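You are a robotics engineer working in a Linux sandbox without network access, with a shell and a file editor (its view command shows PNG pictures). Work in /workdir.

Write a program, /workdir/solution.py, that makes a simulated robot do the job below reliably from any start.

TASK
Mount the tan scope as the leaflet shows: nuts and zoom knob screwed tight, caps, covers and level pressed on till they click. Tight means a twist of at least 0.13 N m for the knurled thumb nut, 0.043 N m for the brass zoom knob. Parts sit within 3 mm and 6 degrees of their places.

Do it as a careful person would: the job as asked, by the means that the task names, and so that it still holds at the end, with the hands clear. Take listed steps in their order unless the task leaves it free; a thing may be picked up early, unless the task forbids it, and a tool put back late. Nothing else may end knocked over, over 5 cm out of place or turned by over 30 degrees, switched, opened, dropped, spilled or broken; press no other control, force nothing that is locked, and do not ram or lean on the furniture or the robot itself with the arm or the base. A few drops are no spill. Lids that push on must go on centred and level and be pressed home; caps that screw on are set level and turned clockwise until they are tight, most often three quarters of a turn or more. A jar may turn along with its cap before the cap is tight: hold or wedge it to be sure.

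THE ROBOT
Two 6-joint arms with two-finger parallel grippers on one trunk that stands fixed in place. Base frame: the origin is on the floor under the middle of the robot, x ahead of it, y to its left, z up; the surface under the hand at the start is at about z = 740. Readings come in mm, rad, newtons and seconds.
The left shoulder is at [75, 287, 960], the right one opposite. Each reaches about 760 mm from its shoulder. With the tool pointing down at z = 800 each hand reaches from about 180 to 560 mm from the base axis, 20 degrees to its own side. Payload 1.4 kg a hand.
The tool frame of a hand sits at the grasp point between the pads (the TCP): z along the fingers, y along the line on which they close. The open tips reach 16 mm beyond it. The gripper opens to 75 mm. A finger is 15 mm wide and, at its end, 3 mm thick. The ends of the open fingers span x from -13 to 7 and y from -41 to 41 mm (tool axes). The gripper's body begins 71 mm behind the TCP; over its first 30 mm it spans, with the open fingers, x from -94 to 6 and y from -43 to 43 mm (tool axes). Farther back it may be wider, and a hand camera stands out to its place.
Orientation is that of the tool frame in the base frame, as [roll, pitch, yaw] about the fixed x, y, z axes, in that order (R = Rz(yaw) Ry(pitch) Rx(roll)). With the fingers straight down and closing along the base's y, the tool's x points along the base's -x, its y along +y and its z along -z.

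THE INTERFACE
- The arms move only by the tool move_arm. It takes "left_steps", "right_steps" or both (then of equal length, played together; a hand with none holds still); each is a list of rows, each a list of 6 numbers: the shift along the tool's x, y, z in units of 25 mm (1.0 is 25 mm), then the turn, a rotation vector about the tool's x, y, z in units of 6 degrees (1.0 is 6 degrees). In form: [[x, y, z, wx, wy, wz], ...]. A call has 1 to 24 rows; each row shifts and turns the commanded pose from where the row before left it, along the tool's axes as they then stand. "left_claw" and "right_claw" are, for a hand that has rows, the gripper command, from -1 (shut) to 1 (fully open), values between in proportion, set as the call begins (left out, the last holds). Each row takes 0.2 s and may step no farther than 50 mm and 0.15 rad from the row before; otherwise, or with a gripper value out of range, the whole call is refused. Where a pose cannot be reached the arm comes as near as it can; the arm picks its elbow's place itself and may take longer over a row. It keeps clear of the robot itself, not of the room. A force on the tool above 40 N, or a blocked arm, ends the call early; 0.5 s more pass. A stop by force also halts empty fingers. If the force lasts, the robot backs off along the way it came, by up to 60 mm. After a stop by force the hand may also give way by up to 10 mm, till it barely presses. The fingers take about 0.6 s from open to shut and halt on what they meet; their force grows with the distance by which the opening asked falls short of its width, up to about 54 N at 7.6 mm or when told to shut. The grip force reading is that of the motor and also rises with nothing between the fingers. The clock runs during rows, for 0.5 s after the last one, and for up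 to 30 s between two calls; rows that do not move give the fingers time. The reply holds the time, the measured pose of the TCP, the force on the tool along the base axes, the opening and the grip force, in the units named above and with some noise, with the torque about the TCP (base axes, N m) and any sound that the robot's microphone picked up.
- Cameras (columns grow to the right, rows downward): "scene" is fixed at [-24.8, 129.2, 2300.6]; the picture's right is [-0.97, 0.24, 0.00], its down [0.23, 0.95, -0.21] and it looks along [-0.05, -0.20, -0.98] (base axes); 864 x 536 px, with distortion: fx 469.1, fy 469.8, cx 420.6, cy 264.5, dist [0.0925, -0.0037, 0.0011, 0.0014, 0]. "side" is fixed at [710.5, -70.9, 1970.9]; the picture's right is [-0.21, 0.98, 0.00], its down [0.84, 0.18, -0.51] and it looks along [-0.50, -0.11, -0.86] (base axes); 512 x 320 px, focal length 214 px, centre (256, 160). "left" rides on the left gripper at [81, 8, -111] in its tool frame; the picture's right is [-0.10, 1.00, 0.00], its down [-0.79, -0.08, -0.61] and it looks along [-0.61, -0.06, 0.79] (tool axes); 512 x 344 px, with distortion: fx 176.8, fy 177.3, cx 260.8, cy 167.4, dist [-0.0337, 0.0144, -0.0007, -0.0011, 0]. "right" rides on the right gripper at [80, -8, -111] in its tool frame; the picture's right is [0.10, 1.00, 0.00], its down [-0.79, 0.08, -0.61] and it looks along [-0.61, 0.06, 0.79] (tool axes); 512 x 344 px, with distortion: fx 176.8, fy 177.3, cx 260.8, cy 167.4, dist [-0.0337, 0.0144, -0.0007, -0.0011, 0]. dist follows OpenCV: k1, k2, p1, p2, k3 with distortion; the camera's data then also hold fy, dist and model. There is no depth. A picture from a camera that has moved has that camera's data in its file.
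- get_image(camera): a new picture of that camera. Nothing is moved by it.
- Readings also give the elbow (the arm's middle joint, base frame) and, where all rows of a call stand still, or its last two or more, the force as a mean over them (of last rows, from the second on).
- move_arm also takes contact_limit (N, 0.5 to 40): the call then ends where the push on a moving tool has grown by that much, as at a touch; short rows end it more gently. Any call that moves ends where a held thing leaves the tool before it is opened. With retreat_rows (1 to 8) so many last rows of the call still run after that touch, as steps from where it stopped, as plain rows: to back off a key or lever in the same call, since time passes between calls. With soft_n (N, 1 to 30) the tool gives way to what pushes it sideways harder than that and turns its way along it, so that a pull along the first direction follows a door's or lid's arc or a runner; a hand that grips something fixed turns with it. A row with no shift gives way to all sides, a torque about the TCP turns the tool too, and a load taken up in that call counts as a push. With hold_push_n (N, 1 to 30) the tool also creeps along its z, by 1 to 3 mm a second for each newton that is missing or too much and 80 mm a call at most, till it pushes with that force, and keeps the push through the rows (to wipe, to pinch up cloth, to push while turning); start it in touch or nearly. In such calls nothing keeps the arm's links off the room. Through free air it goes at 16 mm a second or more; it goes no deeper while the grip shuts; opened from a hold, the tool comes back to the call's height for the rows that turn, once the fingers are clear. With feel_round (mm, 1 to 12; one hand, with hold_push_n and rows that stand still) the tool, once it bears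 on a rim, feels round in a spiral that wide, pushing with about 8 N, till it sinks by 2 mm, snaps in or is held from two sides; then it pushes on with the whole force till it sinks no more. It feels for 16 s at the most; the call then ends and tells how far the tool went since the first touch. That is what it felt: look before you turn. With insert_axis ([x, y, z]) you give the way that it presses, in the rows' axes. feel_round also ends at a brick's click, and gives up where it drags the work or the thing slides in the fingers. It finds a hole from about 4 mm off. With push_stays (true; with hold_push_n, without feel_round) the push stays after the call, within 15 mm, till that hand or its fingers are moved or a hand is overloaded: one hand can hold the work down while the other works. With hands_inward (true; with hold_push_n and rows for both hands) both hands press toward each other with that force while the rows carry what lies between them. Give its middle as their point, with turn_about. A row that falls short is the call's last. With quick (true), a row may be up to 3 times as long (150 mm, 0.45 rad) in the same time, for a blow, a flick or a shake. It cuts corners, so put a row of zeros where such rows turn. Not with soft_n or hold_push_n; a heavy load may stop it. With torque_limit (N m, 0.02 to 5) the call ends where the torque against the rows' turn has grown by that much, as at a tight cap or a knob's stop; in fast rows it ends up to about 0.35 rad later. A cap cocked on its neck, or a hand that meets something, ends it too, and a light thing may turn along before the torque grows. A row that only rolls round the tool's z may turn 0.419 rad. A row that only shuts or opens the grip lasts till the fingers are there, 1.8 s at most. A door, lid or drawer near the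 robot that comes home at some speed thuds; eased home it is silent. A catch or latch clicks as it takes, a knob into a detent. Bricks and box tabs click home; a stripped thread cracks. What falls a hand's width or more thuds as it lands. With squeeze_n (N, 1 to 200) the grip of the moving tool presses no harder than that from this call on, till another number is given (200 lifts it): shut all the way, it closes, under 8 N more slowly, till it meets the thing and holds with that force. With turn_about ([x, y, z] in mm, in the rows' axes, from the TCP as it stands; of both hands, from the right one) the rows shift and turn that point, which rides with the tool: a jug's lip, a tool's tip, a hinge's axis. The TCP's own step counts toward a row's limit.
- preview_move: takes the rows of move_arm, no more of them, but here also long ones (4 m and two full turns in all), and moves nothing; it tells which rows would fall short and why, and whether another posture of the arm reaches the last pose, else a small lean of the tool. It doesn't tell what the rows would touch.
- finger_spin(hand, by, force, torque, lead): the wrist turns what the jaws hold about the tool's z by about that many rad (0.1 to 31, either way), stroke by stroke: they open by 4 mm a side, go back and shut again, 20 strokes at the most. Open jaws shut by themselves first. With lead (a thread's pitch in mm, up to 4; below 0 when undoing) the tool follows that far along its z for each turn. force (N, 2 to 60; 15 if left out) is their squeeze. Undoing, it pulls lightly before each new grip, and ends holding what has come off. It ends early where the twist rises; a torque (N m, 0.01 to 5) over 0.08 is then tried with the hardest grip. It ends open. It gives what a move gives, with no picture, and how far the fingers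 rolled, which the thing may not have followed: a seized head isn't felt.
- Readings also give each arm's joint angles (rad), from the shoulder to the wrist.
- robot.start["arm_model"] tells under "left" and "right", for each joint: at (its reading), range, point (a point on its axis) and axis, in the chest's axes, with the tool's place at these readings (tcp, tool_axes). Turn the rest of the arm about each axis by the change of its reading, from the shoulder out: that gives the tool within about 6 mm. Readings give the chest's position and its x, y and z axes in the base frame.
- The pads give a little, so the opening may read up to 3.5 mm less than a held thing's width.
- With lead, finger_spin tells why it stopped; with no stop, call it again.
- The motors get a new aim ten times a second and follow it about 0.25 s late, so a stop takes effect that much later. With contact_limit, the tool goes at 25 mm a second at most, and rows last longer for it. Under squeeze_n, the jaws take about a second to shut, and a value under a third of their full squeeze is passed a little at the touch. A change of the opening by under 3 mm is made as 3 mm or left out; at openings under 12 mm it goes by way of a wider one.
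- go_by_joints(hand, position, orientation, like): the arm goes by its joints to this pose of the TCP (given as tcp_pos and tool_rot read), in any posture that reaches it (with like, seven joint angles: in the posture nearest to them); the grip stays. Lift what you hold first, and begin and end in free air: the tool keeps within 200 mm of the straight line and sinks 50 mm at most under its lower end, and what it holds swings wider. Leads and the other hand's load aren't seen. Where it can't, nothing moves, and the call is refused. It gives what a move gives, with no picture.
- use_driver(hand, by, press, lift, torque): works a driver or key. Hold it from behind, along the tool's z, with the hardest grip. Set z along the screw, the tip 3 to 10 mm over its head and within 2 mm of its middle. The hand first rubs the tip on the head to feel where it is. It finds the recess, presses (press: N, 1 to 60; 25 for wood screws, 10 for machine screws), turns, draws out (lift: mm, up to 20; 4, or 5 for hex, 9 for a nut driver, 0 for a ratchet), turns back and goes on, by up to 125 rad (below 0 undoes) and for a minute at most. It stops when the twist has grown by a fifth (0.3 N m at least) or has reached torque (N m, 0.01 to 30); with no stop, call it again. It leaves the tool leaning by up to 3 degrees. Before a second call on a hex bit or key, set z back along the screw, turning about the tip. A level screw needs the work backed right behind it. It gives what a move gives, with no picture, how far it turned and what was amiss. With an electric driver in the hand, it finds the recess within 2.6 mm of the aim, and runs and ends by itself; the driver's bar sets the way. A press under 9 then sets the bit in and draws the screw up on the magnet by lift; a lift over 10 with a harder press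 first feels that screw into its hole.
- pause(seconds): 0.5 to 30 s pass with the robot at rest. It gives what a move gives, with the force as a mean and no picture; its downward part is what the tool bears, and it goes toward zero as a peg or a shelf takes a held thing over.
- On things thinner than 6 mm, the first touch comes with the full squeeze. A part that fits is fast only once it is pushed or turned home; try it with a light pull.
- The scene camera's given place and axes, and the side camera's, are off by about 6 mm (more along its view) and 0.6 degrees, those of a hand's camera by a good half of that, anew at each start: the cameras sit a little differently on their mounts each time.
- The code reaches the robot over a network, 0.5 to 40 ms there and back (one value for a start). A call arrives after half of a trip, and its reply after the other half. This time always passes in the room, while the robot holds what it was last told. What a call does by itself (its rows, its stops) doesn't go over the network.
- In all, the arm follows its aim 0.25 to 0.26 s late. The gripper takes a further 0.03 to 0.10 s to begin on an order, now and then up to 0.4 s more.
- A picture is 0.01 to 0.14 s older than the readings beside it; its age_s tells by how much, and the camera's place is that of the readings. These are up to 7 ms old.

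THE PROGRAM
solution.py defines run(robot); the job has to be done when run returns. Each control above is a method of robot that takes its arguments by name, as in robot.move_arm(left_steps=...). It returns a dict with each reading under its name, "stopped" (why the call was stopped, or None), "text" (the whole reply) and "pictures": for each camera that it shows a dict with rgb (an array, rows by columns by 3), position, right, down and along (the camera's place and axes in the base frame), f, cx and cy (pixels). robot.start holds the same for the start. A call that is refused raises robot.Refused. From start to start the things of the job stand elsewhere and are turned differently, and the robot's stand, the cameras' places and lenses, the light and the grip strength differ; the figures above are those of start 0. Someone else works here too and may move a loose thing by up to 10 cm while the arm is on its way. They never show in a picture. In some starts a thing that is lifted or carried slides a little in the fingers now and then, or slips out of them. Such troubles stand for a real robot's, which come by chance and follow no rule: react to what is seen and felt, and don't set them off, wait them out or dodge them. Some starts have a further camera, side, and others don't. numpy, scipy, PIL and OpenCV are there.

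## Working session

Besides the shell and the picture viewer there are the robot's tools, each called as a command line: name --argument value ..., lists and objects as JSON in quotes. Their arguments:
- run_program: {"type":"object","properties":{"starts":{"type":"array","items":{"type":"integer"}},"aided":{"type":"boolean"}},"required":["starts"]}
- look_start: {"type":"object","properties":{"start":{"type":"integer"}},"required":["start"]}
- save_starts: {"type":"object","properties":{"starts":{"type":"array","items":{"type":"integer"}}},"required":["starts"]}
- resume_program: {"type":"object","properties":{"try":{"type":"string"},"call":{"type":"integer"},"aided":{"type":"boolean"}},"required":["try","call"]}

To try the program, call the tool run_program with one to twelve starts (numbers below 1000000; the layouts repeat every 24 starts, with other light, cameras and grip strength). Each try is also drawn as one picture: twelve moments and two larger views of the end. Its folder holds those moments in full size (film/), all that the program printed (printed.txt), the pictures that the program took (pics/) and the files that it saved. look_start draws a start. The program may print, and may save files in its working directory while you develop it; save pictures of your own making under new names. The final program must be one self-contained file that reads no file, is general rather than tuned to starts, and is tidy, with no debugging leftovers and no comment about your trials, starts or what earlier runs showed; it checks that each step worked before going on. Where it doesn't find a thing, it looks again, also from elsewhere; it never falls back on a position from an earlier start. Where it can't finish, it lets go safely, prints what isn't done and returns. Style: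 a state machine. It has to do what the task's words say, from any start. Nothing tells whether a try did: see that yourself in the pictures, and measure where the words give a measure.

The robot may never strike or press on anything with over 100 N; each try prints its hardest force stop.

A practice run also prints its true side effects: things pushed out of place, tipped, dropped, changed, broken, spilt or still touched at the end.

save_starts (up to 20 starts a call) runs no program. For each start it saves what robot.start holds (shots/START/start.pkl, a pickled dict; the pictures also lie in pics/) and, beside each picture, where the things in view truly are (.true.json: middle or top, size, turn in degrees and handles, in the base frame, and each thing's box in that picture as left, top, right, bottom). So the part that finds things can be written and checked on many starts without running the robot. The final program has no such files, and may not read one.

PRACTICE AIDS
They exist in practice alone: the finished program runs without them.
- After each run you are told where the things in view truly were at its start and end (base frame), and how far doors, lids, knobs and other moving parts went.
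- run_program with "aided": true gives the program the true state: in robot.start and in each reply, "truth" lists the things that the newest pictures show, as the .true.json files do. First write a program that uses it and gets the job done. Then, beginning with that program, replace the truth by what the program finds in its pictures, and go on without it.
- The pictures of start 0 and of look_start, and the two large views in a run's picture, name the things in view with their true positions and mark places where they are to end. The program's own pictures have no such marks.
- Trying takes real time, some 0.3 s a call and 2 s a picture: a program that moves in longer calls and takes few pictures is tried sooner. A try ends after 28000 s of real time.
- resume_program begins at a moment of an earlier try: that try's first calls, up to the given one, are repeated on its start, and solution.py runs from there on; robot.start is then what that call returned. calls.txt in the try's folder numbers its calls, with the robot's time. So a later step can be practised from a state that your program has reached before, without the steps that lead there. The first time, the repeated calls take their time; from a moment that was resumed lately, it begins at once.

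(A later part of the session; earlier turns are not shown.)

run_program --starts '[100,101,102,103,104,105,106,107,108,109,110,111]' --aided false

```text
start 100: the program ran to its end; ended at 1876 s after 1310 calls; force stops 0; side effects: none; picture: runs/030_start100/film.png
truly, at the start (base frame, mm): tan scope middle [540.0, 185.0, 789.0], turned -90.0 degrees; plain ring strap middle [471.0, -330.0, 762.0], turned 3.0 degrees; ring strap with red seat middle [366.0, -393.0, 765.0], turned 171.0 degrees; knurled thumb nut middle [357.0, -53.0, 762.0], turned 59.0 degrees; knurled thumb nut middle [266.0, -22.0, 755.0], turned -166.0 degrees; knurled thumb nut middle [468.0, -214.0, 762.0], turned 42.0 degrees; knurled thumb nut middle [553.0, -171.0, 762.0], turned -28.0 degrees; red spirit level middle [605.0, -359.0, 748.0], turned 28.0 degrees; brass zoom knob middle [410.0, -400.0, 776.0], turned -90.0 degrees; large turret cap middle [443.0, 233.0, 762.0], turned -141.0 degrees; small turret cap middle [360.0, 251.0, 766.0], turned -90.0 degrees; big lens cover middle [356.0, -194.0, 781.0], turned 0.0 degrees; small lens cover middle [371.0, 334.0, 775.0], turned 0.0 degrees; scope mount jig middle [430.0, -30.0, 789.0], turned -90.0 degrees; green work board middle [430.0, -30.0, 761.0], turned -90.0 degrees; brass rod guide middle [565.0, 495.0, 767.0], turned -90.0 degrees
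truly, at the end (base frame, mm): tan scope middle [430.0, -29.0, 815.0], turned -90.0 degrees; plain ring strap middle [430.0, 22.0, 821.0], turned 90.0 degrees; ring strap with red seat middle [430.0, -81.0, 824.0], turned -90.0 degrees; knurled thumb nut middle [459.0, 22.0, 832.0], turned 87.0 degrees; knurled thumb nut middle [401.0, -82.0, 832.0], turned 138.0 degrees; knurled thumb nut middle [459.0, -82.0, 832.0], turned 141.0 degrees; knurled thumb nut middle [401.0, 22.0, 832.0], turned -174.0 degrees; red spirit level middle [430.0, -81.0, 842.0], turned 89.0 degrees; brass zoom knob middle [429.0, 63.0, 852.0], turned 69.0 degrees; large turret cap middle [429.0, -29.0, 841.0], turned -11.0 degrees; small turret cap middle [401.0, -30.0, 811.0], turned -90.0 degrees; big lens cover middle [430.0, -190.0, 811.0], turned -180.0 degrees; small lens cover middle [429.0, 131.0, 811.0], turned 0.0 degrees; brass rod guide middle [565.0, 495.0, 767.0], turned -90.0 degrees; patch tin middle [565.0, 590.0, 767.0], turned -90.0 degrees
Trouble: the big cover slipped out
Trouble: the left arm was stopped on its way

start 101: the program ran to its end; ended at 1736 s after 1251 calls; force stops 0; side effects: none; picture: runs/030_start101/film.png
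truly, at the start (base frame, mm): tan scope middle [540.0, 185.0, 789.0], turned -90.0 degrees; plain ring strap middle [558.0, -193.0, 762.0], turned -9.0 degrees; ring strap with red seat middle [299.0, -264.0, 765.0], turned -47.0 degrees; knurled thumb nut middle [492.0, -382.0, 762.0], turned 80.0 degrees; knurled thumb nut middle [491.0, -326.0, 762.0], turned 104.0 degrees; knurled thumb nut middle [564.0, -375.0, 762.0], turned -3.0 degrees; knurled thumb nut middle [529.0, -483.0, 750.0], turned -133.0 degrees; red spirit level middle [311.0, -379.0, 761.0], turned 65.0 degrees; brass zoom knob middle [410.0, -400.0, 776.0], turned -90.0 degrees; large turret cap middle [439.0, 176.0, 762.0], turned 38.0 degrees; small turret cap middle [360.0, 251.0, 766.0], turned -90.0 degrees; big lens cover middle [356.0, -194.0, 781.0], turned 0.0 degrees; small lens cover middle [371.0, 334.0, 775.0], turned 0.0 degrees; scope mount jig middle [430.0, -30.0, 789.0], turned -90.0 degrees; green work board middle [430.0, -30.0, 761.0], turned -90.0 degrees
truly, at the end (base frame, mm): tan scope middle [429.0, -31.0, 815.0], turned -90.0 degrees; plain ring strap middle [429.0, 21.0, 821.0], turned -90.0 degrees; ring strap with red seat middle [430.0, -83.0, 824.0], turned -90.0 degrees; knurled thumb nut middle [458.0, 22.0, 832.0], turned 138.0 degrees; knurled thumb nut middle [401.0, -82.0, 832.0], turned 108.0 degrees; knurled thumb nut middle [459.0, -82.0, 832.0], turned 164.0 degrees; knurled thumb nut middle [400.0, 22.0, 832.0], turned -81.0 degrees; red spirit level middle [430.0, -83.0, 842.0], turned 90.0 degrees; brass zoom knob middle [428.0, 61.0, 852.0], turned -30.0 degrees; large turret cap middle [429.0, -31.0, 841.0], turned 29.0 degrees; small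 turret cap middle [400.0, -31.0, 811.0], turned -90.0 degrees; big lens cover middle [430.0, -191.0, 811.0], turned 0.0 degrees; small lens cover middle [428.0, 129.0, 811.0], turned 0.0 degrees; brass rod guide middle [565.0, 495.0, 767.0], turned -90.0 degrees; patch tin middle [565.0, 590.0, 767.0], turned -90.0 degrees

start 102: the program ran to its end; ended at 1261 s after 781 calls; force stops 0; side effects: none; picture: runs/030_start102/film.png
truly, at the start (base frame, mm): tan scope middle [540.0, 85.0, 789.0], turned -90.0 degrees; plain ring strap middle [559.0, -255.0, 762.0], turned 36.0 degrees; ring strap with red seat middle [309.0, -143.0, 765.0], turned 162.0 degrees; knurled thumb nut middle [394.0, -366.0, 762.0], turned -15.0 degrees; knurled thumb nut middle [319.0, -217.0, 762.0], turned 61.0 degrees; knurled thumb nut middle [477.0, -529.0, 762.0], turned 35.0 degrees; knurled thumb nut middle [478.0, -357.0, 762.0], turned -22.0 degrees; red spirit level middle [307.0, -487.0, 761.0], turned 0.0 degrees; brass zoom knob middle [410.0, -500.0, 776.0], turned -90.0 degrees; large turret cap middle [557.0, -115.0, 762.0], turned -107.0 degrees; small turret cap middle [360.0, 151.0, 766.0], turned -90.0 degrees; big lens cover middle [356.0, -294.0, 781.0], turned 0.0 degrees; small lens cover middle [371.0, 234.0, 775.0], turned 0.0 degrees; scope mount jig middle [430.0, -130.0, 789.0], turned -90.0 degrees; green work board middle [430.0, -130.0, 761.0], turned -90.0 degrees
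truly, at the end (base frame, mm): tan scope middle [430.0, -129.0, 815.0], turned -90.0 degrees; plain ring strap middle [430.0, -78.0, 821.0], turned 90.0 degrees; ring strap with red seat middle [430.0, -183.0, 824.0], turned 90.0 degrees; knurled thumb nut middle [401.0, -182.0, 832.0], turned 138.0 degrees; knurled thumb nut middle [408.0, -9.0, 762.0], turned 22.0 degrees; knurled thumb nut middle [459.0, -78.0, 832.0], turned 103.0 degrees; knurled thumb nut middle [459.0, -182.0, 832.0], turned 151.0 degrees; red spirit level middle [307.0, -487.0, 761.0], turned 0.0 degrees; brass zoom knob middle [410.0, -500.0, 776.0], turned -90.0 degrees; large turret cap middle [557.0, -115.0, 762.0], turned -107.0 degrees; big lens cover middle [356.0, -294.0, 781.0], turned 0.0 degrees; small lens cover middle [371.0, 234.0, 775.0], turned 0.0 degrees; patch tin middle [565.0, 490.0, 767.0], turned -90.0 degrees; brass rod guide middle [565.0, 395.0, 767.0], turned -90.0 degrees; scope mount jig middle [430.0, -130.0, 789.0], turned -90.0 degrees; green work board middle [430.0, -130.0, 761.0], turned -90.0 degrees
Trouble: no way to take the nut to its place
Trouble: no way to take the nut to its place
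Trouble: no way to take the nut to its place
Trouble: no way to take the nut to its place
Trouble: no way to take the nut to its place
Trouble: no way to take the nut to its place
Trouble: no way to take the nut to its place
Trouble: no way to take the nut to its place
Trouble: no way to take the nut to its place
Trouble: no way to take the nut to its place
Not done: near left nut
Not done: zoom knob
Not done: large cap
Not done: small cap
Not done: big cover
Not done: small cover
Not done: level

start 103: the program ran to its end; ended at 1599 s after 1090 calls; force stops 1, the hardest at 40 N; side effects: none; picture: runs/030_start103/film.png
truly, at the start (base frame, mm): tan scope middle [490.0, 135.0, 789.0], turned -90.0 degrees; plain ring strap middle [463.0, -164.0, 762.0], turned -17.0 degrees; ring strap with red seat middle [248.0, -319.0, 765.0], turned -126.0 degrees; knurled thumb nut middle [274.0, -410.0, 762.0], turned 83.0 degrees; knurled thumb nut middle [250.0, -186.0, 762.0], turned -2.0 degrees; knurled thumb nut middle [449.0, -501.0, 762.0], turned 4.0 degrees; knurled thumb nut middle [321.0, -479.0, 762.0], turned -25.0 degrees; red spirit level middle [525.0, -121.0, 761.0], turned 39.0 degrees; brass zoom knob middle [360.0, -450.0, 776.0], turned -90.0 degrees; large turret cap middle [269.0, 174.0, 762.0], turned 0.0 degrees; small turret cap middle [310.0, 201.0, 766.0], turned -90.0 degrees; big lens cover middle [306.0, -244.0, 781.0], turned 0.0 degrees; small lens cover middle [321.0, 284.0, 775.0], turned 0.0 degrees; scope mount jig middle [380.0, -80.0, 789.0], turned -90.0 degrees; green work board middle [380.0, -80.0, 761.0], turned -90.0 degrees; scope leaflet middle [696.0, -87.0, 873.0], turned -84.0 degrees
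truly, at the end (base frame, mm): tan scope middle [378.0, -82.0, 815.0], turned -88.0 degrees; plain ring strap middle [376.0, -29.0, 821.0], turned -88.0 degrees; ring strap with red seat middle [380.0, -134.0, 824.0], turned -88.0 degrees; knurled thumb nut middle [409.0, -132.0, 832.0], turned 131.0 degrees; knurled thumb nut middle [347.0, -30.0, 832.0], turned 79.0 degrees; knurled thumb nut middle [405.0, -28.0, 832.0], turned 110.0 degrees; knurled thumb nut middle [351.0, -134.0, 832.0], turned 126.0 degrees; red spirit level middle [380.0, -134.0, 842.0], turned -88.0 degrees; brass zoom knob middle [375.0, 10.0, 852.0], turned 32.0 degrees; large turret cap middle [378.0, -82.0, 841.0], turned 165.0 degrees; small turret cap middle [349.0, -83.0, 811.0], turned -88.0 degrees; big lens cover middle [383.0, -243.0, 811.0], turned 2.0 degrees; small lens cover middle [373.0, 78.0, 811.0], turned 2.0 degrees; brass rod guide middle [515.0, 445.0, 767.0], turned -90.0 degrees; patch tin middle [515.0, 540.0, 767.0], turned -90.0 degrees; yellow spout cap middle [610.0, 465.0, 772.0], turned -90.0 degrees
Trouble: no free way for the right hand

start 104: the program ran to its end; ended at 1695 s after 1246 calls; force stops 0; side effects: none; picture: runs/030_start104/film.png
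truly, at the start (base frame, mm): tan scope middle [490.0, 285.0, 789.0], turned -90.0 degrees; plain ring strap middle [245.0, -183.0, 762.0], turned -152.0 degrees; ring strap with red seat middle [472.0, -61.0, 765.0], turned -158.0 degrees; knurled thumb nut middle [536.0, 74.0, 762.0], turned -49.0 degrees; knurled thumb nut middle [447.0, -297.0, 762.0], turned 23.0 degrees; knurled thumb nut middle [378.0, -347.0, 762.0], turned -29.0 degrees; knurled thumb nut middle [438.0, -348.0, 762.0], turned 8.0 degrees; red spirit level middle [296.0, -263.0, 761.0], turned -61.0 degrees; brass zoom knob middle [360.0, -300.0, 776.0], turned -90.0 degrees; large turret cap middle [227.0, 67.0, 762.0], turned -65.0 degrees; small turret cap middle [310.0, 351.0, 766.0], turned -90.0 degrees; big lens cover middle [306.0, -94.0, 781.0], turned 0.0 degrees; small lens cover middle [321.0, 434.0, 775.0], turned 0.0 degrees; scope mount jig middle [380.0, 70.0, 789.0], turned -90.0 degrees; green work board middle [380.0, 70.0, 761.0], turned -90.0 degrees
truly, at the end (base frame, mm): tan scope middle [381.0, 70.0, 815.0], turned -90.0 degrees; plain ring strap middle [381.0, 123.0, 821.0], turned -90.0 degrees; ring strap with red seat middle [381.0, 17.0, 824.0], turned -90.0 degrees; knurled thumb nut middle [352.0, 122.0, 832.0], turned 65.0 degrees; knurled thumb nut middle [352.0, 18.0, 832.0], turned 143.0 degrees; knurled thumb nut middle [410.0, 18.0, 832.0], turned 139.0 degrees; knurled thumb nut middle [410.0, 122.0, 832.0], turned 137.0 degrees; red spirit level middle [381.0, 17.0, 842.0], turned -90.0 degrees; brass zoom knob middle [381.0, 162.0, 852.0], turned 50.0 degrees; large turret cap middle [381.0, 70.0, 841.0], turned 88.0 degrees; small turret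 cap middle [352.0, 70.0, 811.0], turned -90.0 degrees; big lens cover middle [381.0, -90.0, 811.0], turned 0.0 degrees; small lens cover middle [381.0, 230.0, 811.0], turned 0.0 degrees; brass rod guide middle [515.0, 595.0, 767.0], turned -90.0 degrees; patch tin middle [515.0, 690.0, 767.0], turned -90.0 degrees; wooden rod handle middle [660.0, 545.0, 811.0], turned -90.0 degrees
Trouble: no free way for the right hand

start 105: the program ran to its end; ended at 1996 s after 1481 calls; force stops 1, the hardest at 40 N; side effects: none; picture: runs/030_start105/film.png
truly, at the start (base frame, mm): tan scope middle [490.0, 185.0, 789.0], turned -90.0 degrees; plain ring strap middle [559.0, -472.0, 750.0], turned 1.0 degrees; ring strap with red seat middle [276.0, -288.0, 765.0], turned -142.0 degrees; knurled thumb nut middle [498.0, -101.0, 762.0], turned 50.0 degrees; knurled thumb nut middle [287.0, -149.0, 762.0], turned 75.0 degrees; knurled thumb nut middle [302.0, -30.0, 762.0], turned 41.0 degrees; knurled thumb nut middle [258.0, -353.0, 762.0], turned 99.0 degrees; red spirit level middle [402.0, -274.0, 761.0], turned 95.0 degrees; brass zoom knob middle [360.0, -400.0, 776.0], turned -90.0 degrees; large turret cap middle [239.0, 168.0, 762.0], turned 162.0 degrees; small turret cap middle [310.0, 251.0, 766.0], turned -90.0 degrees; big lens cover middle [306.0, -194.0, 781.0], turned 0.0 degrees; small lens cover middle [321.0, 334.0, 775.0], turned 0.0 degrees; scope mount jig middle [380.0, -30.0, 789.0], turned -90.0 degrees; green work board middle [380.0, -30.0, 761.0], turned -90.0 degrees
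truly, at the end (base frame, mm): tan scope middle [378.0, -31.0, 815.0], turned -88.0 degrees; plain ring strap middle [376.0, 22.0, 821.0], turned -88.0 degrees; ring strap with red seat middle [379.0, -83.0, 824.0], turned -88.0 degrees; knurled thumb nut middle [350.0, -83.0, 832.0], turned 19.0 degrees; knurled thumb nut middle [347.0, 21.0, 832.0], turned -160.0 degrees; knurled thumb nut middle [405.0, 23.0, 832.0], turned 101.0 degrees; knurled thumb nut middle [408.0, -81.0, 832.0], turned 130.0 degrees; red spirit level middle [379.0, -83.0, 842.0], turned 91.0 degrees; brass zoom knob middle [375.0, 60.0, 852.0], turned -47.0 degrees; large turret cap middle [378.0, -31.0, 841.0], turned -67.0 degrees; small turret cap middle [348.0, -32.0, 811.0], turned -88.0 degrees; big lens cover middle [383.0, -192.0, 811.0], turned 2.0 degrees; small lens cover middle [372.0, 132.0, 811.0], turned 2.0 degrees; brass rod guide middle [515.0, 495.0, 767.0], turned -90.0 degrees; patch tin middle [515.0, 590.0, 767.0], turned -90.0 degrees; yellow spout cap middle [610.0, 515.0, 772.0], turned -90.0 degrees
Trouble: the fingers missed the nut
Trouble: no free way for the right hand
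Trouble: no free way for the right hand
Trouble: no free way for the right hand
Trouble: the small cap can't be brought over its place
Trouble: the left arm has no room

start 106: the program ran to its end; ended at 1594 s after 1113 calls; force stops 0; side effects: none; picture: runs/030_start106/film.png
truly, at the start (base frame, mm): tan scope middle [490.0, 85.0, 789.0], turned -90.0 degrees; plain ring strap middle [242.0, -183.0, 762.0], turned 46.0 degrees; ring strap with red seat middle [509.0, -115.0, 765.0], turned -85.0 degrees; knurled thumb nut middle [244.0, -392.0, 762.0], turned 90.0 degrees; knurled thumb nut middle [486.0, -276.0, 762.0], turned 30.0 degrees; knurled thumb nut middle [514.0, -398.0, 762.0], turned 15.0 degrees; knurled thumb nut middle [511.0, -180.0, 762.0], turned -50.0 degrees; red spirit level middle [529.0, -338.0, 761.0], turned -54.0 degrees; brass zoom knob middle [360.0, -500.0, 776.0], turned -90.0 degrees; large turret cap middle [274.0, -61.0, 762.0], turned 43.0 degrees; small turret cap middle [310.0, 151.0, 766.0], turned -90.0 degrees; big lens cover middle [306.0, -294.0, 781.0], turned 0.0 degrees; small lens cover middle [321.0, 234.0, 775.0], turned 0.0 degrees; scope mount jig middle [380.0, -130.0, 789.0], turned -90.0 degrees; green work board middle [380.0, -130.0, 761.0], turned -90.0 degrees
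truly, at the end (base frame, mm): tan scope middle [377.0, -130.0, 815.0], turned -88.0 degrees; plain ring strap middle [375.0, -79.0, 821.0], turned -88.0 degrees; ring strap with red seat middle [379.0, -183.0, 824.0], turned -88.0 degrees; knurled thumb nut middle [408.0, -181.0, 832.0], turned 99.0 degrees; knurled thumb nut middle [350.0, -183.0, 832.0], turned 132.0 degrees; knurled thumb nut middle [404.0, -77.0, 832.0], turned 166.0 degrees; knurled thumb nut middle [346.0, -79.0, 832.0], turned -132.0 degrees; red spirit level middle [379.0, -183.0, 842.0], turned -89.0 degrees; brass zoom knob middle [373.0, -38.0, 852.0], turned 62.0 degrees; large turret cap middle [377.0, -130.0, 841.0], turned -149.0 degrees; small turret cap middle [348.0, -131.0, 811.0], turned -88.0 degrees; big lens cover middle [383.0, -290.0, 811.0], turned 2.0 degrees; small lens cover middle [371.0, 30.0, 811.0], turned 2.0 degrees; patch tin middle [515.0, 490.0, 767.0], turned -90.0 degrees; brass rod guide middle [515.0, 395.0, 767.0], turned -90.0 degrees; yellow spout cap middle [610.0, 415.0, 772.0], turned -90.0 degrees
Trouble: the scope slipped out

start 107: the program ran to its end; ended at 1963 s after 1430 calls; force stops 0; side effects: none; picture: runs/030_start107/film.png
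truly, at the start (base frame, mm): tan scope middle [540.0, 135.0, 789.0], turned -90.0 degrees; plain ring strap middle [396.0, -369.0, 762.0], turned -41.0 degrees; ring strap with red seat middle [560.0, -403.0, 765.0], turned -55.0 degrees; knurled thumb nut middle [267.0, -288.0, 755.0], turned 164.0 degrees; knurled thumb nut middle [302.0, -152.0, 762.0], turned 66.0 degrees; knurled thumb nut middle [250.0, -109.0, 750.0], turned -114.0 degrees; knurled thumb nut middle [541.0, -46.0, 762.0], turned -27.0 degrees; red spirit level middle [328.0, -314.0, 761.0], turned 5.0 degrees; brass zoom knob middle [410.0, -450.0, 776.0], turned -90.0 degrees; large turret cap middle [514.0, -120.0, 762.0], turned -144.0 degrees; small turret cap middle [360.0, 201.0, 766.0], turned -90.0 degrees; big lens cover middle [356.0, -244.0, 781.0], turned 0.0 degrees; small lens cover middle [371.0, 284.0, 775.0], turned 0.0 degrees; scope mount jig middle [430.0, -80.0, 789.0], turned -90.0 degrees; green work board middle [430.0, -80.0, 761.0], turned -90.0 degrees
truly, at the end (base frame, mm): tan scope middle [430.0, -81.0, 815.0], turned -90.0 degrees; plain ring strap middle [430.0, -29.0, 821.0], turned -90.0 degrees; ring strap with red seat middle [430.0, -133.0, 824.0], turned 90.0 degrees; knurled thumb nut middle [401.0, -28.0, 832.0], turned 121.0 degrees; knurled thumb nut middle [459.0, -132.0, 832.0], turned 130.0 degrees; knurled thumb nut middle [459.0, -28.0, 832.0], turned -49.0 degrees; knurled thumb nut middle [401.0, -132.0, 832.0], turned 176.0 degrees; red spirit level middle [430.0, -133.0, 842.0], turned 90.0 degrees; brass zoom knob middle [429.0, 11.0, 852.0], turned -37.0 degrees; large turret cap middle [430.0, -81.0, 841.0], turned 1.0 degrees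; small turret cap middle [401.0, -81.0, 811.0], turned -90.0 degrees; big lens cover middle [430.0, -241.0, 811.0], turned 0.0 degrees; small lens cover middle [430.0, 79.0, 811.0], turned 0.0 degrees; brass rod guide middle [565.0, 445.0, 767.0], turned -90.0 degrees; patch tin middle [565.0, 540.0, 767.0], turned -90.0 degrees
Trouble: the near right nut can't be brought over its place

start 108: the program ran to its end; ended at 1720 s after 1224 calls; force stops 0; side effects: none; picture: runs/030_start108/film.png
truly, at the start (base frame, mm): tan scope middle [540.0, 235.0, 789.0], turned -90.0 degrees; plain ring strap middle [411.0, -136.0, 762.0], turned -178.0 degrees; ring strap with red seat middle [386.0, -308.0, 765.0], turned 88.0 degrees; knurled thumb nut middle [292.0, -41.0, 762.0], turned 82.0 degrees; knurled thumb nut middle [295.0, -340.0, 762.0], turned 20.0 degrees; knurled thumb nut middle [462.0, -255.0, 762.0], turned 69.0 degrees; knurled thumb nut middle [455.0, -139.0, 762.0], turned 74.0 degrees; red spirit level middle [557.0, -83.0, 761.0], turned -37.0 degrees; brass zoom knob middle [410.0, -350.0, 776.0], turned -90.0 degrees; large turret cap middle [448.0, 322.0, 762.0], turned -87.0 degrees; small turret cap middle [360.0, 301.0, 766.0], turned -90.0 degrees; big lens cover middle [356.0, -144.0, 781.0], turned 0.0 degrees; small lens cover middle [371.0, 384.0, 775.0], turned 0.0 degrees; scope mount jig middle [430.0, 20.0, 789.0], turned -90.0 degrees; green work board middle [430.0, 20.0, 761.0], turned -90.0 degrees; brass rod guide middle [565.0, 545.0, 767.0], turned -90.0 degrees
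truly, at the end (base frame, mm): tan scope middle [430.0, 23.0, 815.0], turned -90.0 degrees; plain ring strap middle [430.0, 73.0, 821.0], turned -90.0 degrees; ring strap with red seat middle [430.0, -32.0, 824.0], turned 90.0 degrees; knurled thumb nut middle [401.0, 73.0, 832.0], turned -176.0 degrees; knurled thumb nut middle [459.0, 73.0, 832.0], turned 165.0 degrees; knurled thumb nut middle [401.0, -31.0, 832.0], turned 154.0 degrees; knurled thumb nut middle [459.0, -31.0, 832.0], turned 138.0 degrees; red spirit level middle [430.0, -32.0, 842.0], turned -90.0 degrees; brass zoom knob middle [430.0, 115.0, 852.0], turned 30.0 degrees; large turret cap middle [430.0, 23.0, 841.0], turned 174.0 degrees; small turret cap middle [401.0, 23.0, 811.0], turned -90.0 degrees; big lens cover middle [430.0, -137.0, 811.0], turned 0.0 degrees; small lens cover middle [430.0, 183.0, 811.0], turned 0.0 degrees; brass rod guide middle [565.0, 545.0, 767.0], turned -90.0 degrees; patch tin middle [565.0, 640.0, 767.0], turned -90.0 degrees

start 109: the program ran to its end; ended at 1463 s after 983 calls; force stops 0; side effects: none; picture: runs/030_start109/film.png
truly, at the start (base frame, mm): tan scope middle [540.0, 285.0, 789.0], turned -90.0 degrees; plain ring strap middle [301.0, -28.0, 762.0], turned -59.0 degrees; ring strap with red seat middle [451.0, -252.0, 765.0], turned -95.0 degrees; knurled thumb nut middle [316.0, -286.0, 762.0], turned 91.0 degrees; knurled thumb nut middle [341.0, -241.0, 762.0], turned 41.0 degrees; knurled thumb nut middle [581.0, -171.0, 762.0], turned 14.0 degrees; knurled thumb nut middle [579.0, -76.0, 762.0], turned -10.0 degrees; red spirit level middle [533.0, 26.0, 761.0], turned -78.0 degrees; brass zoom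 knob middle [410.0, -300.0, 776.0], turned -90.0 degrees; large turret cap middle [413.0, 491.0, 762.0], turned 36.0 degrees; small turret cap middle [360.0, 351.0, 766.0], turned -90.0 degrees; big lens cover middle [356.0, -94.0, 781.0], turned 0.0 degrees; small lens cover middle [371.0, 434.0, 775.0], turned 0.0 degrees; scope mount jig middle [430.0, 70.0, 789.0], turned -90.0 degrees; green work board middle [430.0, 70.0, 761.0], turned -90.0 degrees
truly, at the end (base frame, mm): tan scope middle [397.0, 62.0, 815.0], turned -70.0 degrees; plain ring strap middle [379.0, 110.0, 821.0], turned 110.0 degrees; ring strap with red seat middle [415.0, 12.0, 824.0], turned -70.0 degrees; knurled thumb nut middle [352.0, 100.0, 837.0], turned -86.0 degrees; knurled thumb nut middle [442.0, 22.0, 832.0], turned -151.0 degrees; knurled thumb nut middle [387.0, 2.0, 832.0], turned -178.0 degrees; knurled thumb nut middle [406.0, 119.0, 832.0], turned -162.0 degrees; red spirit level middle [533.0, 26.0, 761.0], turned -78.0 degrees; brass zoom knob middle [410.0, -300.0, 776.0], turned -90.0 degrees; large turret cap middle [413.0, 491.0, 762.0], turned 36.0 degrees; small turret cap middle [360.0, 351.0, 766.0], turned -89.0 degrees; big lens cover middle [356.0, -94.0, 781.0], turned 0.0 degrees; small lens cover middle [371.0, 434.0, 775.0], turned 0.0 degrees; brass rod guide middle [565.0, 595.0, 767.0], turned -90.0 degrees; patch tin middle [565.0, 690.0, 767.0], turned -90.0 degrees
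Trouble: no free way for the right hand
Trouble: the near left nut can't be brought over its place
Trouble: the near left nut is stuck
Trouble: the near left nut is stuck
Trouble: the near left nut is stuck
Trouble: the near left nut is stuck
Trouble: the near left nut is stuck
Trouble: the near left nut is stuck
Trouble: the near left nut is stuck
Trouble: the near left nut is stuck
Trouble: the near left nut can't be brought over its place
Not done: near left nut
Not done: zoom knob
Not done: large cap
Not done: small cap
Not done: big cover
Not done: small cover
Not done: level

start 110: the program ran to its end; ended at 1629 s after 1115 calls; force stops 0; side effects: none; picture: runs/030_start110/film.png
truly, at the start (base frame, mm): tan scope middle [490.0, 85.0, 789.0], turned -90.0 degrees; plain ring strap middle [508.0, -302.0, 762.0], turned 77.0 degrees; ring strap with red seat middle [228.0, -445.0, 765.0], turned -22.0 degrees; knurled thumb nut middle [459.0, -573.0, 750.0], turned -178.0 degrees; knurled thumb nut middle [493.0, -233.0, 762.0], turned 56.0 degrees; knurled thumb nut middle [553.0, -59.0, 750.0], turned 35.0 degrees; knurled thumb nut middle [227.0, -110.0, 762.0], turned -46.0 degrees; red spirit level middle [521.0, -472.0, 761.0], turned -64.0 degrees; brass zoom knob middle [360.0, -500.0, 776.0], turned -90.0 degrees; large turret cap middle [233.0, -6.0, 762.0], turned 66.0 degrees; small turret cap middle [310.0, 151.0, 766.0], turned -90.0 degrees; big lens cover middle [306.0, -294.0, 781.0], turned 0.0 degrees; small lens cover middle [321.0, 234.0, 775.0], turned 0.0 degrees; scope mount jig middle [380.0, -130.0, 789.0], turned -90.0 degrees; green work board middle [380.0, -130.0, 761.0], turned -90.0 degrees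; scope leaflet middle [697.0, -108.0, 873.0], turned -88.0 degrees
truly, at the end (base frame, mm): tan scope middle [377.0, -130.0, 815.0], turned -88.0 degrees; plain ring strap middle [376.0, -79.0, 821.0], turned 92.0 degrees; ring strap with red seat middle [379.0, -183.0, 824.0], turned -88.0 degrees; knurled thumb nut middle [350.0, -183.0, 832.0], turned 115.0 degrees; knurled thumb nut middle [408.0, -181.0, 832.0], turned 161.0 degrees; knurled thumb nut middle [347.0, -79.0, 832.0], turned 1.0 degrees; knurled thumb nut middle [405.0, -77.0, 832.0], turned 89.0 degrees; red spirit level middle [379.0, -183.0, 842.0], turned -89.0 degrees; brass zoom knob middle [374.0, -38.0, 852.0], turned -46.0 degrees; large turret cap middle [377.0, -130.0, 841.0], turned -51.0 degrees; small turret cap middle [348.0, -130.0, 811.0], turned -88.0 degrees; big lens cover middle [383.0, -290.0, 811.0], turned 2.0 degrees; small lens cover middle [372.0, 31.0, 811.0], turned 2.0 degrees; patch tin middle [515.0, 490.0, 767.0], turned -90.0 degrees; brass rod guide middle [515.0, 395.0, 767.0], turned -90.0 degrees; scope mount jig middle [377.0, -130.0, 789.0], turned -88.0 degrees

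start 111: the program ran to its end; ended at 1843 s after 1263 calls; force stops 0; side effects: none; picture: runs/030_start111/film.png
truly, at the start (base frame, mm): tan scope middle [540.0, 85.0, 789.0], turned -90.0 degrees; plain ring strap middle [347.0, -570.0, 750.0], turned 89.0 degrees; ring strap with red seat middle [257.0, -204.0, 753.0], turned 173.0 degrees; knurled thumb nut middle [566.0, -538.0, 762.0], turned -14.0 degrees; knurled thumb nut middle [478.0, -535.0, 762.0], turned 38.0 degrees; knurled thumb nut middle [292.0, -293.0, 762.0], turned -8.0 degrees; knurled thumb nut middle [602.0, -302.0, 750.0], turned 28.0 degrees; red spirit level middle [603.0, -227.0, 748.0], turned 116.0 degrees; brass zoom knob middle [410.0, -500.0, 776.0], turned -90.0 degrees; large turret cap middle [251.0, -115.0, 757.0], turned 87.0 degrees; small turret cap middle [360.0, 151.0, 766.0], turned -90.0 degrees; big lens cover middle [356.0, -294.0, 781.0], turned 0.0 degrees; small lens cover middle [371.0, 234.0, 775.0], turned 0.0 degrees; scope mount jig middle [430.0, -130.0, 789.0], turned -90.0 degrees; green work board middle [430.0, -130.0, 761.0], turned -90.0 degrees
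truly, at the end (base frame, mm): tan scope middle [430.0, -129.0, 815.0], turned -90.0 degrees; plain ring strap middle [430.0, -79.0, 821.0], turned -90.0 degrees; ring strap with red seat middle [430.0, -183.0, 824.0], turned 90.0 degrees; knurled thumb nut middle [401.0, -182.0, 832.0], turned 94.0 degrees; knurled thumb nut middle [459.0, -78.0, 832.0], turned 104.0 degrees; knurled thumb nut middle [459.0, -182.0, 832.0], turned -161.0 degrees; knurled thumb nut middle [401.0, -78.0, 832.0], turned 69.0 degrees; red spirit level middle [430.0, -183.0, 842.0], turned -90.0 degrees; brass zoom knob middle [430.0, -37.0, 852.0], turned -51.0 degrees; large turret cap middle [430.0, -129.0, 841.0], turned -77.0 degrees; small turret cap middle [401.0, -129.0, 811.0], turned -90.0 degrees; big lens cover middle [430.0, -289.0, 811.0], turned 0.0 degrees; small lens cover middle [430.0, 31.0, 811.0], turned 0.0 degrees; brass rod guide middle [565.0, 395.0, 767.0], turned -90.0 degrees; scope mount jig middle [430.0, -130.0, 789.0], turned -90.0 degrees
```

```bash
cd /workdir && grep -n "STATE\|plan\|TROUBLE\|ENTER\|released\|confirm" runs/030_start102/log.txt | cut -c1-230 | awk '/near left nut/{f=1} f' | head -50
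```

```text
697:STATE choose near left nut call 606 t 918 cpu 131
698:TROUBLE choose no way to take the nut to its place
699:STATE recover near left nut call 606 t 918 cpu 132
702:STATE search near left nut call 609 t 921 cpu 132
720:STATE choose near left nut call 625 t 953 cpu 141
721:TROUBLE choose no way to take the nut to its place
722:STATE recover near left nut call 625 t 953 cpu 141
725:STATE search near left nut call 628 t 958 cpu 141
743:STATE choose near left nut call 644 t 992 cpu 149
744:TROUBLE choose no way to take the nut to its place
745:STATE recover near left nut call 644 t 992 cpu 149
748:STATE search near left nut call 647 t 996 cpu 150
765:STATE choose near left nut call 663 t 1029 cpu 157
766:TROUBLE choose no way to take the nut to its place
767:STATE recover near left nut call 663 t 1029 cpu 158
770:STATE search near left nut call 666 t 1033 cpu 158
787:STATE choose near left nut call 682 t 1066 cpu 164
788:TROUBLE choose no way to take the nut to its place
789:STATE recover near left nut call 682 t 1066 cpu 165
792:STATE search near left nut call 685 t 1070 cpu 165
809:STATE choose near left nut call 701 t 1104 cpu 172
810:TROUBLE choose no way to take the nut to its place
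811:STATE recover near left nut call 701 t 1104 cpu 172
814:STATE search near left nut call 704 t 1107 cpu 173
831:STATE choose near left nut call 720 t 1142 cpu 179
832:TROUBLE choose no way to take the nut to its place
833:STATE recover near left nut call 720 t 1142 cpu 180
836:STATE search near left nut call 723 t 1145 cpu 180
853:STATE choose near left nut call 739 t 1180 cpu 187
854:TROUBLE choose no way to take the nut to its place
855:STATE recover near left nut call 739 t 1180 cpu 188
858:STATE search near left nut call 742 t 1184 cpu 188
875:STATE choose near left nut call 758 t 1218 cpu 195
876:TROUBLE choose no way to take the nut to its place
877:STATE recover near left nut call 758 t 1218 cpu 195
880:STATE search near left nut call 761 t 1222 cpu 196
897:STATE choose near left nut call 777 t 1254 cpu 202
898:TROUBLE choose no way to take the nut to its place
899:STATE recover near left nut call 777 t 1254 cpu 203
902:STATE choose near left nut call 780 t 1258 cpu 204
903:STATE finish near left nut call 780 t 1258 cpu 204
```

```bash
cd /workdir && awk '/STATE choose near left nut/{f=1} f' runs/030_start109/log.txt | cut -c1-200 | head -120
```

```text
STATE choose near left nut call 562 t 879 cpu 103
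  plan nut [-115. -357.   11.] right Site cost 8.2 (0.6 0.8 1.2) w 20.4 take z,x [-0.01  0.05 -1.  ] [-1.    0.02  0.01] leave [-0.06 -0.   -1.  ] [ 0.04 -1.   -0.  ] 1.9s
STATE approach near left nut call 562 t 879 cpu 104
   look 565 right [1.2 -1.4 0.5|-0.2 -0.1 -0.0] jig:0.51/114 board:0.91/226 stands:0.72/30 scope:0.58/87 red strap:0.64/44 nut:0.47/46 nut:0.65/41 knob:0.67/14 big cover:0.76/96 hand:0.95/85 jig [-0.5
    judge nut [-115. -357.   11.] tilt 90 q0.55 s0.45 m273*
    judge nut [-115. -357.   10.] tilt 90 q0.57 s0.47 m281*
    judge nut [-114. -357.    9.] tilt 85 q0.58 s0.49 m228*
    judge nut [-116. -358.   15.] tilt 180 q0.56 s0.27 m168*
    judge nut [-118. -358.   14.] tilt 166 q0.50 s0.40 m183*
    judge nut [-120. -360.   10.] tilt 90 q0.40 s0.25 m155
    judge nut [-120. -360.   10.] tilt 90 q0.40 s0.22 m138
  confirm nut True True  0.4s
STATE grasp near left nut call 565 t 888 cpu 105
   settle 1.3 in 1 trim [-0.3 2.2 -1.0|0.5 -0.0 -0.3]
   look 567 right [-0.2 -0.6 0.3|0.0 -0.0 -0.0] jig:0.52/90 board:0.92/235 stands:0.74/23 scope:0.54/87 red strap:0.63/27 nut:0.41/53 nut:0.52/37 big cover:0.77/100 hand:0.95/85 jig [-0.6 0.9 0.5|-0.1
   settle 0.8 in 0 trim [-0.2 2.3 -0.8|0.6 0.3 -0.0]
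   fingers 569 0 -> 19.2 54.3
   look 571 right [-0.2 0.0 -0.1|-0.1 -0.1 0.1] jig:0.54/112 board:0.90/234 stands:0.69/24 scope:0.56/77 red strap:0.66/48 nut:0.67/41 big cover:0.77/93 nut:0.71/33 jig [-0.7 0.9 0.5|-0.1 -0.1 -0.0] 0
    held [-0.4 0.1 -0.8|-0.0 0.8 0.0] 
STATE set_aside near left nut call 571 t 893 cpu 106
   look 573 right [2.7 -2.1 0.8|-0.2 -0.0 -0.2] board:0.88/152 stands:0.66/84 knob:0.76/51 nut:0.56/36 jig [-0.7 0.9 0.5|-0.1 -0.1 0.0] 0.2s
    held [-0.4 0.1 -0.8|-0.0 0.3 -0.1] 
   settle 1.1 in 3 trim [0.9 1.0 -0.2|-0.3 0.2 -0.0]
   look 577 right [1.2 -0.2 -0.5|-0.2 -0.0 0.1] board:0.88/117 stands:0.67/93 knob:0.73/65 nut:0.35/36 jig [-0.7 0.9 0.5|-0.1 -0.1 0.0] 0.2s
    held [-0.5 0.1 -0.8|-0.0 0.8 -0.1] 
   settle 0.3 in 3 trim [0.2 1.5 -0.3|0.4 0.1 0.0]
   cmd 581 h 7.9 f 0 off [0.1 0.1 8.6] rot [ 0.1  0.1 -0.1] F [-0.  1.  1.] 
   cmd 582 h 5.6 f 0 off [-0.9 -0.6  5.9] rot [0.2 0.2 0.1] F [-6. -1.  0.] 
   cmd 583 h 3.3 f 0 off [-0.3  0.2  4.4] rot [0.2 0.1 0.2] F [1. 1. 1.] 
   cmd 584 h 1.1 f 0 off [-0.2  0.   2.1] rot [ 0.2 -0.   0.1] F [-0. -0.  1.] 
   cmd 585 h -1.2 f 0 off [-0.2 -0.2  0.6] rot [ 0.2 -0.   0.1] F [-3. -1.  4.] 
   cmd 586 h -3.5 f 0 off [-0.3 -0.3  0.2] rot [ 0.2 -0.   0.1] F [-1. -1.  5.] 
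   cmd 587 h -5.7 f 0 off [-0.1 -0.7 -0.7] rot [-0.3 -0.2  0.2] F [2. 2. 9.] 
   cmd 588 h -1.7 f 0 off [-0.1 -0.2  0.5] rot [-0.2 -0.5  0.2] F [4. 2. 5.] 
   fingers 589 33.4 -> 33.3 0.1
   look 591 right [1.1 -1.0 -0.4|0.1 0.0 0.0] board:0.87/137 stands:0.69/81 nut:0.37/48 knob:0.76/55 hand:0.97/84 jig [-0.7 0.9 0.5|-0.1 -0.1 0.0] 0.2s
    judge nut [  60. -300.   10.] tilt 90 q0.44 s0.38 m204*
    judge nut [  61. -300.   10.] tilt 90 q0.44 s0.37 m201*
    judge nut [  61. -300.   10.] tilt 88 q0.44 s0.37 m189*
    judge nut [  58. -307.   10.] tilt 90 q0.33 s0.20 m123
    judge nut [  58. -307.   10.] tilt 90 q0.33 s0.20 m112
  confirm nut True True  0.3s
STATE choose near left nut call 591 t 912 cpu 107
  plan nut [  60. -300.   10.] right Seat cost 2.6 (0.6 1.8 0.2) w 20.4 take z,x [-0.05  0.34 -0.94] [0.03 0.94 0.34] leave [ 0.47  0.81 -0.35] [-0.18 -0.29 -0.94] 0.2s
STATE approach near left nut call 591 t 912 cpu 107
   look 594 right [2.9 -0.1 1.3|0.1 -0.1 0.1] board:0.77/92 stands:0.74/56 nut:0.68/62 knob:0.86/36 hand:0.96/84 jig [-0.7 0.9 0.5|-0.1 -0.1 0.0] 0.1s
    judge nut [  60. -300.   10.] tilt 90 q0.76 s0.70 m471*
    judge nut [  60. -300.   10.] tilt 90 q0.78 s0.71 m477*
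    judge nut [  60. -300.   11.] tilt 91 q0.77 s0.69 m433*
  confirm nut True True  0.2s
STATE grasp near left nut call 594 t 919 cpu 107
   settle 2.4 in 1 trim [0.4 1.8 -1.2|0.3 -0.1 0.3]
   look 596 right [1.2 -0.5 -0.0|0.1 0.0 -0.1] board:0.76/100 stands:0.76/56 nut:0.57/71 knob:0.84/26 hand:0.93/85 jig [-0.7 0.9 0.5|-0.1 -0.1 0.0] 0.1s
   settle 0.3 in 1 trim [-0.2 0.9 -0.9|-0.0 0.2 -0.2]
   fingers 599 0 -> 19.4 54.3
   look 601 right [1.0 0.7 -0.5|0.1 -0.1 0.1] board:0.76/93 stands:0.80/53 knob:0.83/28 nut:0.69/48 jig [-0.7 0.9 0.5|-0.1 -0.1 0.0] 0.1s
    held [-0.8 0.1 -1.0|-0.0 0.3 0.0] 
STATE carry near left nut call 601 t 925 cpu 108
   look 604 right [-1.9 0.2 -1.5|-0.2 0.1 0.2] jig:0.41/108 board:0.92/42 scope:0.32/177 red strap:0.36/102 plain strap:0.63/33 nut:0.70/7 nut:0.80/8 nut:0.23/103 large cap:0.77/10 small cap:0.61/22 s
    held [-0.8 0.1 -1.1|-0.0 0.3 0.0] 
STATE assist near left nut call 604 t 933 cpu 108
   vantage ('left', array([403., 173., 981.]), array([-0.  , -0.34, -0.94])) 0.1s
STATE insert near left nut call 605 t 936 cpu 108
   settle 0.8 in 2 trim [1.0 1.4 2.6|0.6 -0.1 0.1]
   look 608 right [0.9 -1.6 -1.1|-0.1 -0.1 -0.0] jig:0.41/129 board:0.89/43 scope:0.36/167 red strap:0.37/122 plain strap:0.63/28 nut:0.33/100 small cap:0.63/22 small cover:0.72/22 nut:0.47/26 jig [-0
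    held [-0.8 0.1 -1.2|-0.0 0.3 0.0] 
   look 609 left [0.1 -1.1 1.3|-0.2 -0.2 0.1] jig:0.75/61 board:0.84/51 scope:0.73/125 plain strap:0.68/25 nut:0.71/18 nut:0.74/10 small cap:0.80/26 level:0.77/51 nut:0.89/6 hand:0.88/82 jig [-0.5 0.7
   settle 0.9 in 2 trim [-0.1 1.4 2.2|0.6 -0.3 0.1]
   look 612 right [-0.0 -0.6 -1.0|0.0 -0.1 -0.0] jig:0.39/120 board:0.88/42 scope:0.34/170 red strap:0.40/104 plain strap:0.67/27 nut:0.35/100 large cap:0.64/6 small cap:0.60/24 small cover:0.65/22 nu
    held [-0.9 0.1 -1.3|-0.0 0.5 0.0] 
   look 613 left [-0.3 0.1 0.2|-0.0 -0.1 0.0] jig:0.73/59 board:0.87/51 scope:0.73/119 plain strap:0.70/23 nut:0.64/18 nut:0.61/7 small cap:0.80/26 level:0.76/51 nut:0.90/6 hand:0.87/83 jig [-0.6 0.7 
   settle 0.6 in 5 trim [0.4 1.5 3.0|0.5 -0.5 -0.1]
   cmd 619 h 11.5 f 0 off [ 0.6 -0.  12.7] rot [ 0.  -0.3 -0. ] F [-0. -1.  1.] 
   cmd 620 h 9.2 f 0 off [ 0.5  0.6 10.5] rot [ 0.1 -0.5  0.1] F [-1. -1.  1.] 
   cmd 621 h 6.9 f 0 off [ 0.9  0.6 10. ] rot [ 0.5 -0.7  0.1] F [-2. -2.  5.] 
   cmd 622 h 4.6 f 0 off [0.9 2.2 9.3] rot [ 0.9 -1.   0.1] F [-3. -5.  7.] 
   cmd 623 h 2.3 f 0 off [1.3 3.  9.3] rot [ 1.  -1.1  0.3] F [-4. -5.  7.] 
   cmd 624 h 8.3 f 5 off [-0.   0.5  7. ] rot [ 0.6 -0.4 -0.1] F [ 5.  5. -2.] 
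   cmd 625 h 6.0 f 0 off [0.7 0.8 8.4] rot [ 0.4 -0.6 -0. ] F [ 0.  1. -0.] 
   look 626 right [-0.4 -0.1 -1.1|-0.1 -0.1 0.0] jig:0.35/130 board:0.88/41 scope:0.33/161 red strap:0.42/107 plain strap:0.60/24 nut:0.29/90 large cap:0.53/7 small cap:0.66/23 small cover:0.77/20 nut
    held [-1.0 0.1 -1.3|-0.0 0.6 0.1] 
   look 627 left [-0.2 -0.1 0.0|0.0 -0.0 0.0] jig:0.75/64 board:0.87/50 scope:0.73/125 plain strap:0.68/24 nut:0.71/18 small cap:0.79/25 level:0.77/51 nut:0.89/7 hand:0.89/82 jig [-0.6 0.8 0.6|-0.1 -0
   cmd 628 h 11.9 f 0 off [ 0.2  0.8 12.3] rot [ 0.  -0.4  0.1] F [ 0.  1. -2.] 
   cmd 629 h 1.4 f 0 off [0.3 1.3 6.6] rot [ 0.6 -0.6 -0.1] F [3. 2. 1.] 
   cmd 630 h 11.9 f 0 off [-0.7 -0.3 12.5] rot [ 0.2 -0.2 -0.1] F [-0. -0. -2.] 
   cmd 631 h 1.4 f 0 off [ 2.7  2.2 10.2] rot [ 1.5 -1.3 -0.1] F [-1. -0.  3.] 
   cmd 632 h 11.9 f 0 off [ 0.4  1.5 11.6] rot [ 0.3 -0.2  0.1] F [ 0. -2. -1.] 
   cmd 633 h 1.4 f 0 off [ 3.5  4.4 10.5] rot [ 1.5 -1.3  0. ] F [-1. -2.  2.] 
   cmd 634 h 11.9 f 0 off [-1.3  0.4 11.8] rot [ 0.4 -0.4 -0.1] F [ 1.  1. -2.] 
   cmd 635 h 1.4 f 0 off [-0.6  1.2  5.7] rot [ 0.7 -0.6  0.1] F [-6. -9.  9.] 
   cmd 636 h 11.9 f 0 off [-0.7  0.   8.3] rot [-0.1  0.2  0.4] F [-2.  1. -2.] 
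   cmd 637 h 1.4 f 0 off [-0.8  1.6  5.5] rot [ 0.7 -0.1  0.9] F [ -9. -10.   9.] 
   cmd 638 h 11.9 f 0 off [-1.5  2.1  9.8] rot [-0.   0.   0.1] F [-0. -0. -2.] 
   cmd 639 h 1.4 f 0 off [-1.9  3.5  6. ] rot [ 0.6 -0.2  0.6] F [ -9. -12.  11.] 
   cmd 640 h 11.9 f 0 off [-1.7  0.3 12.7] rot [ 0.5 -0.1  0.3] F [ 1.  3. -2.] 
   cmd 641 h 1.4 f 0 off [-0.9  1.1  6. ] rot [ 0.9 -0.5  0.6] F [-4. -3.  3.] 
   cmd 642 h 11.9 f 0 off [-0.6  0.8  7.7] rot [-0.1  0.4  0.7] F [-2. -1. -2.] 
   cmd 643 h 1.4 f 0 off [-0.4  3.2  5.1] rot [0.6 0.  1. ] F [-14. -19.  13.] 
   cmd 644 h 11.9 f 0 off [-2.2  0.5  8. ] rot [-0.1  0.1 -0.1] F [ 7.  8. -8.] 
   cmd 645 h 1.4 f 0 off [-2.8  1.7  5.3] rot [ 0.6 -0.3  0.1] F [-10. -12.  11.] 
   cmd 646 h 11.9 f 0 off [-3.4 -0.5  8.4] rot [0.1 0.2 0.7] F [  3.  10. -10.] 
   cmd 647 h 1.4 f 0 off [-3.3  1.1  5.2] rot [ 0.9 -0.1  1.4] F [ -9. -12.  12.] 
   cmd 648 h 11.9 f 0 off [-4.3  1.8  7.3] rot [-0.2  0.6  1.2] F [-4. -7.  1.] 
   cmd 649 h 1.4 f 0 off [-2.7  4.8  5.1] rot [ 0.8 -0.1  1.1] F [-12. -17.  12.] 
   cmd 650 h 11.9 f 0 off [-5.4  0.7  8.2] rot [0.2 0.3 0.8] F [  5.   9. -10.] 
   cmd 651 h 1.4 f 0 off [-5.9  1.3  5.5] rot [ 0.8 -0.   1.2] F [-6. -6.  8.] 
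   cmd 652 h 11.9 f 0 off [-5.2  1.1  7.1] rot [-0.3  0.9  1.9] F [-8. -6.  0.] 
   cmd 653 h 1.4 f 0 off [-4.8  2.5  5. ] rot [0.7 0.3 2.2] F [-12. -16.  12.] 
   cmd 654 h 11.9 f 0 off [-5.1  2.6  7.5] rot [0.1 0.4 0.9] F [-1. -1. -4.] 
   cmd 655 h 1.4 f 0 off [-5.   3.9  5.1] rot [ 1.  -0.2  0.8] F [-10. -14.  11.] 
   cmd 656 h 7.3 f 0 off [-5.2  4.2  7.3] rot [ 0.3 -0.1  0.3] F [ 0.  0. -1.] 
   cmd 657 h 9.6 f 0 off [-6.   4.6  7.7] rot [ 0.2 -0.1  0.3] F [ 3.  3. -5.] 
   cmd 658 h 11.9 f 0 off [-5.2  3.5  8. ] rot [ 0.1 -0.1  0. ] F [ 4.  5. -7.] 
   cmd 659 h 14.2 f 0 off [-5.2  2.2  8.1] rot [-0.4  0.2 -0.1] F [ 6.  7. -8.] 
  ENTER near left nut False aim [-0.  0.] h 8.1
   settle 8.9 in 1 trim [0.1 1.5 2.4|0.5 -0.4 -0.0]
   look 661 right [-1.3 -1.3 -2.3|-0.1 -0.1 0.4] jig:0.22/155 board:0.87/46 scope:0.16/163 red strap:0.23/152 plain strap:0.03/46 nut:0.16/85 large cap:0.64/7 small cap:0.62/22 small cover:0.79/20 nut
    held [-1.0 0.1 -1.1|-0.0 0.1 0.1] 
   look 662 left [-0.0 -0.1 -0.0|0.0 0.0 0.0] jig:0.64/63 board:0.89/52 scope:0.72/125 plain strap:0.65/23 nut:0.71/17 nut:0.66/7 small cap:0.78/25 level:0.77/51 hand:0.89/82 jig [-7.2 2.0 0.6|-0.1 -0
   settle 8.0 in 0 trim [0.1 1.5 2.4|0.5 -0.4 -0.0]
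```

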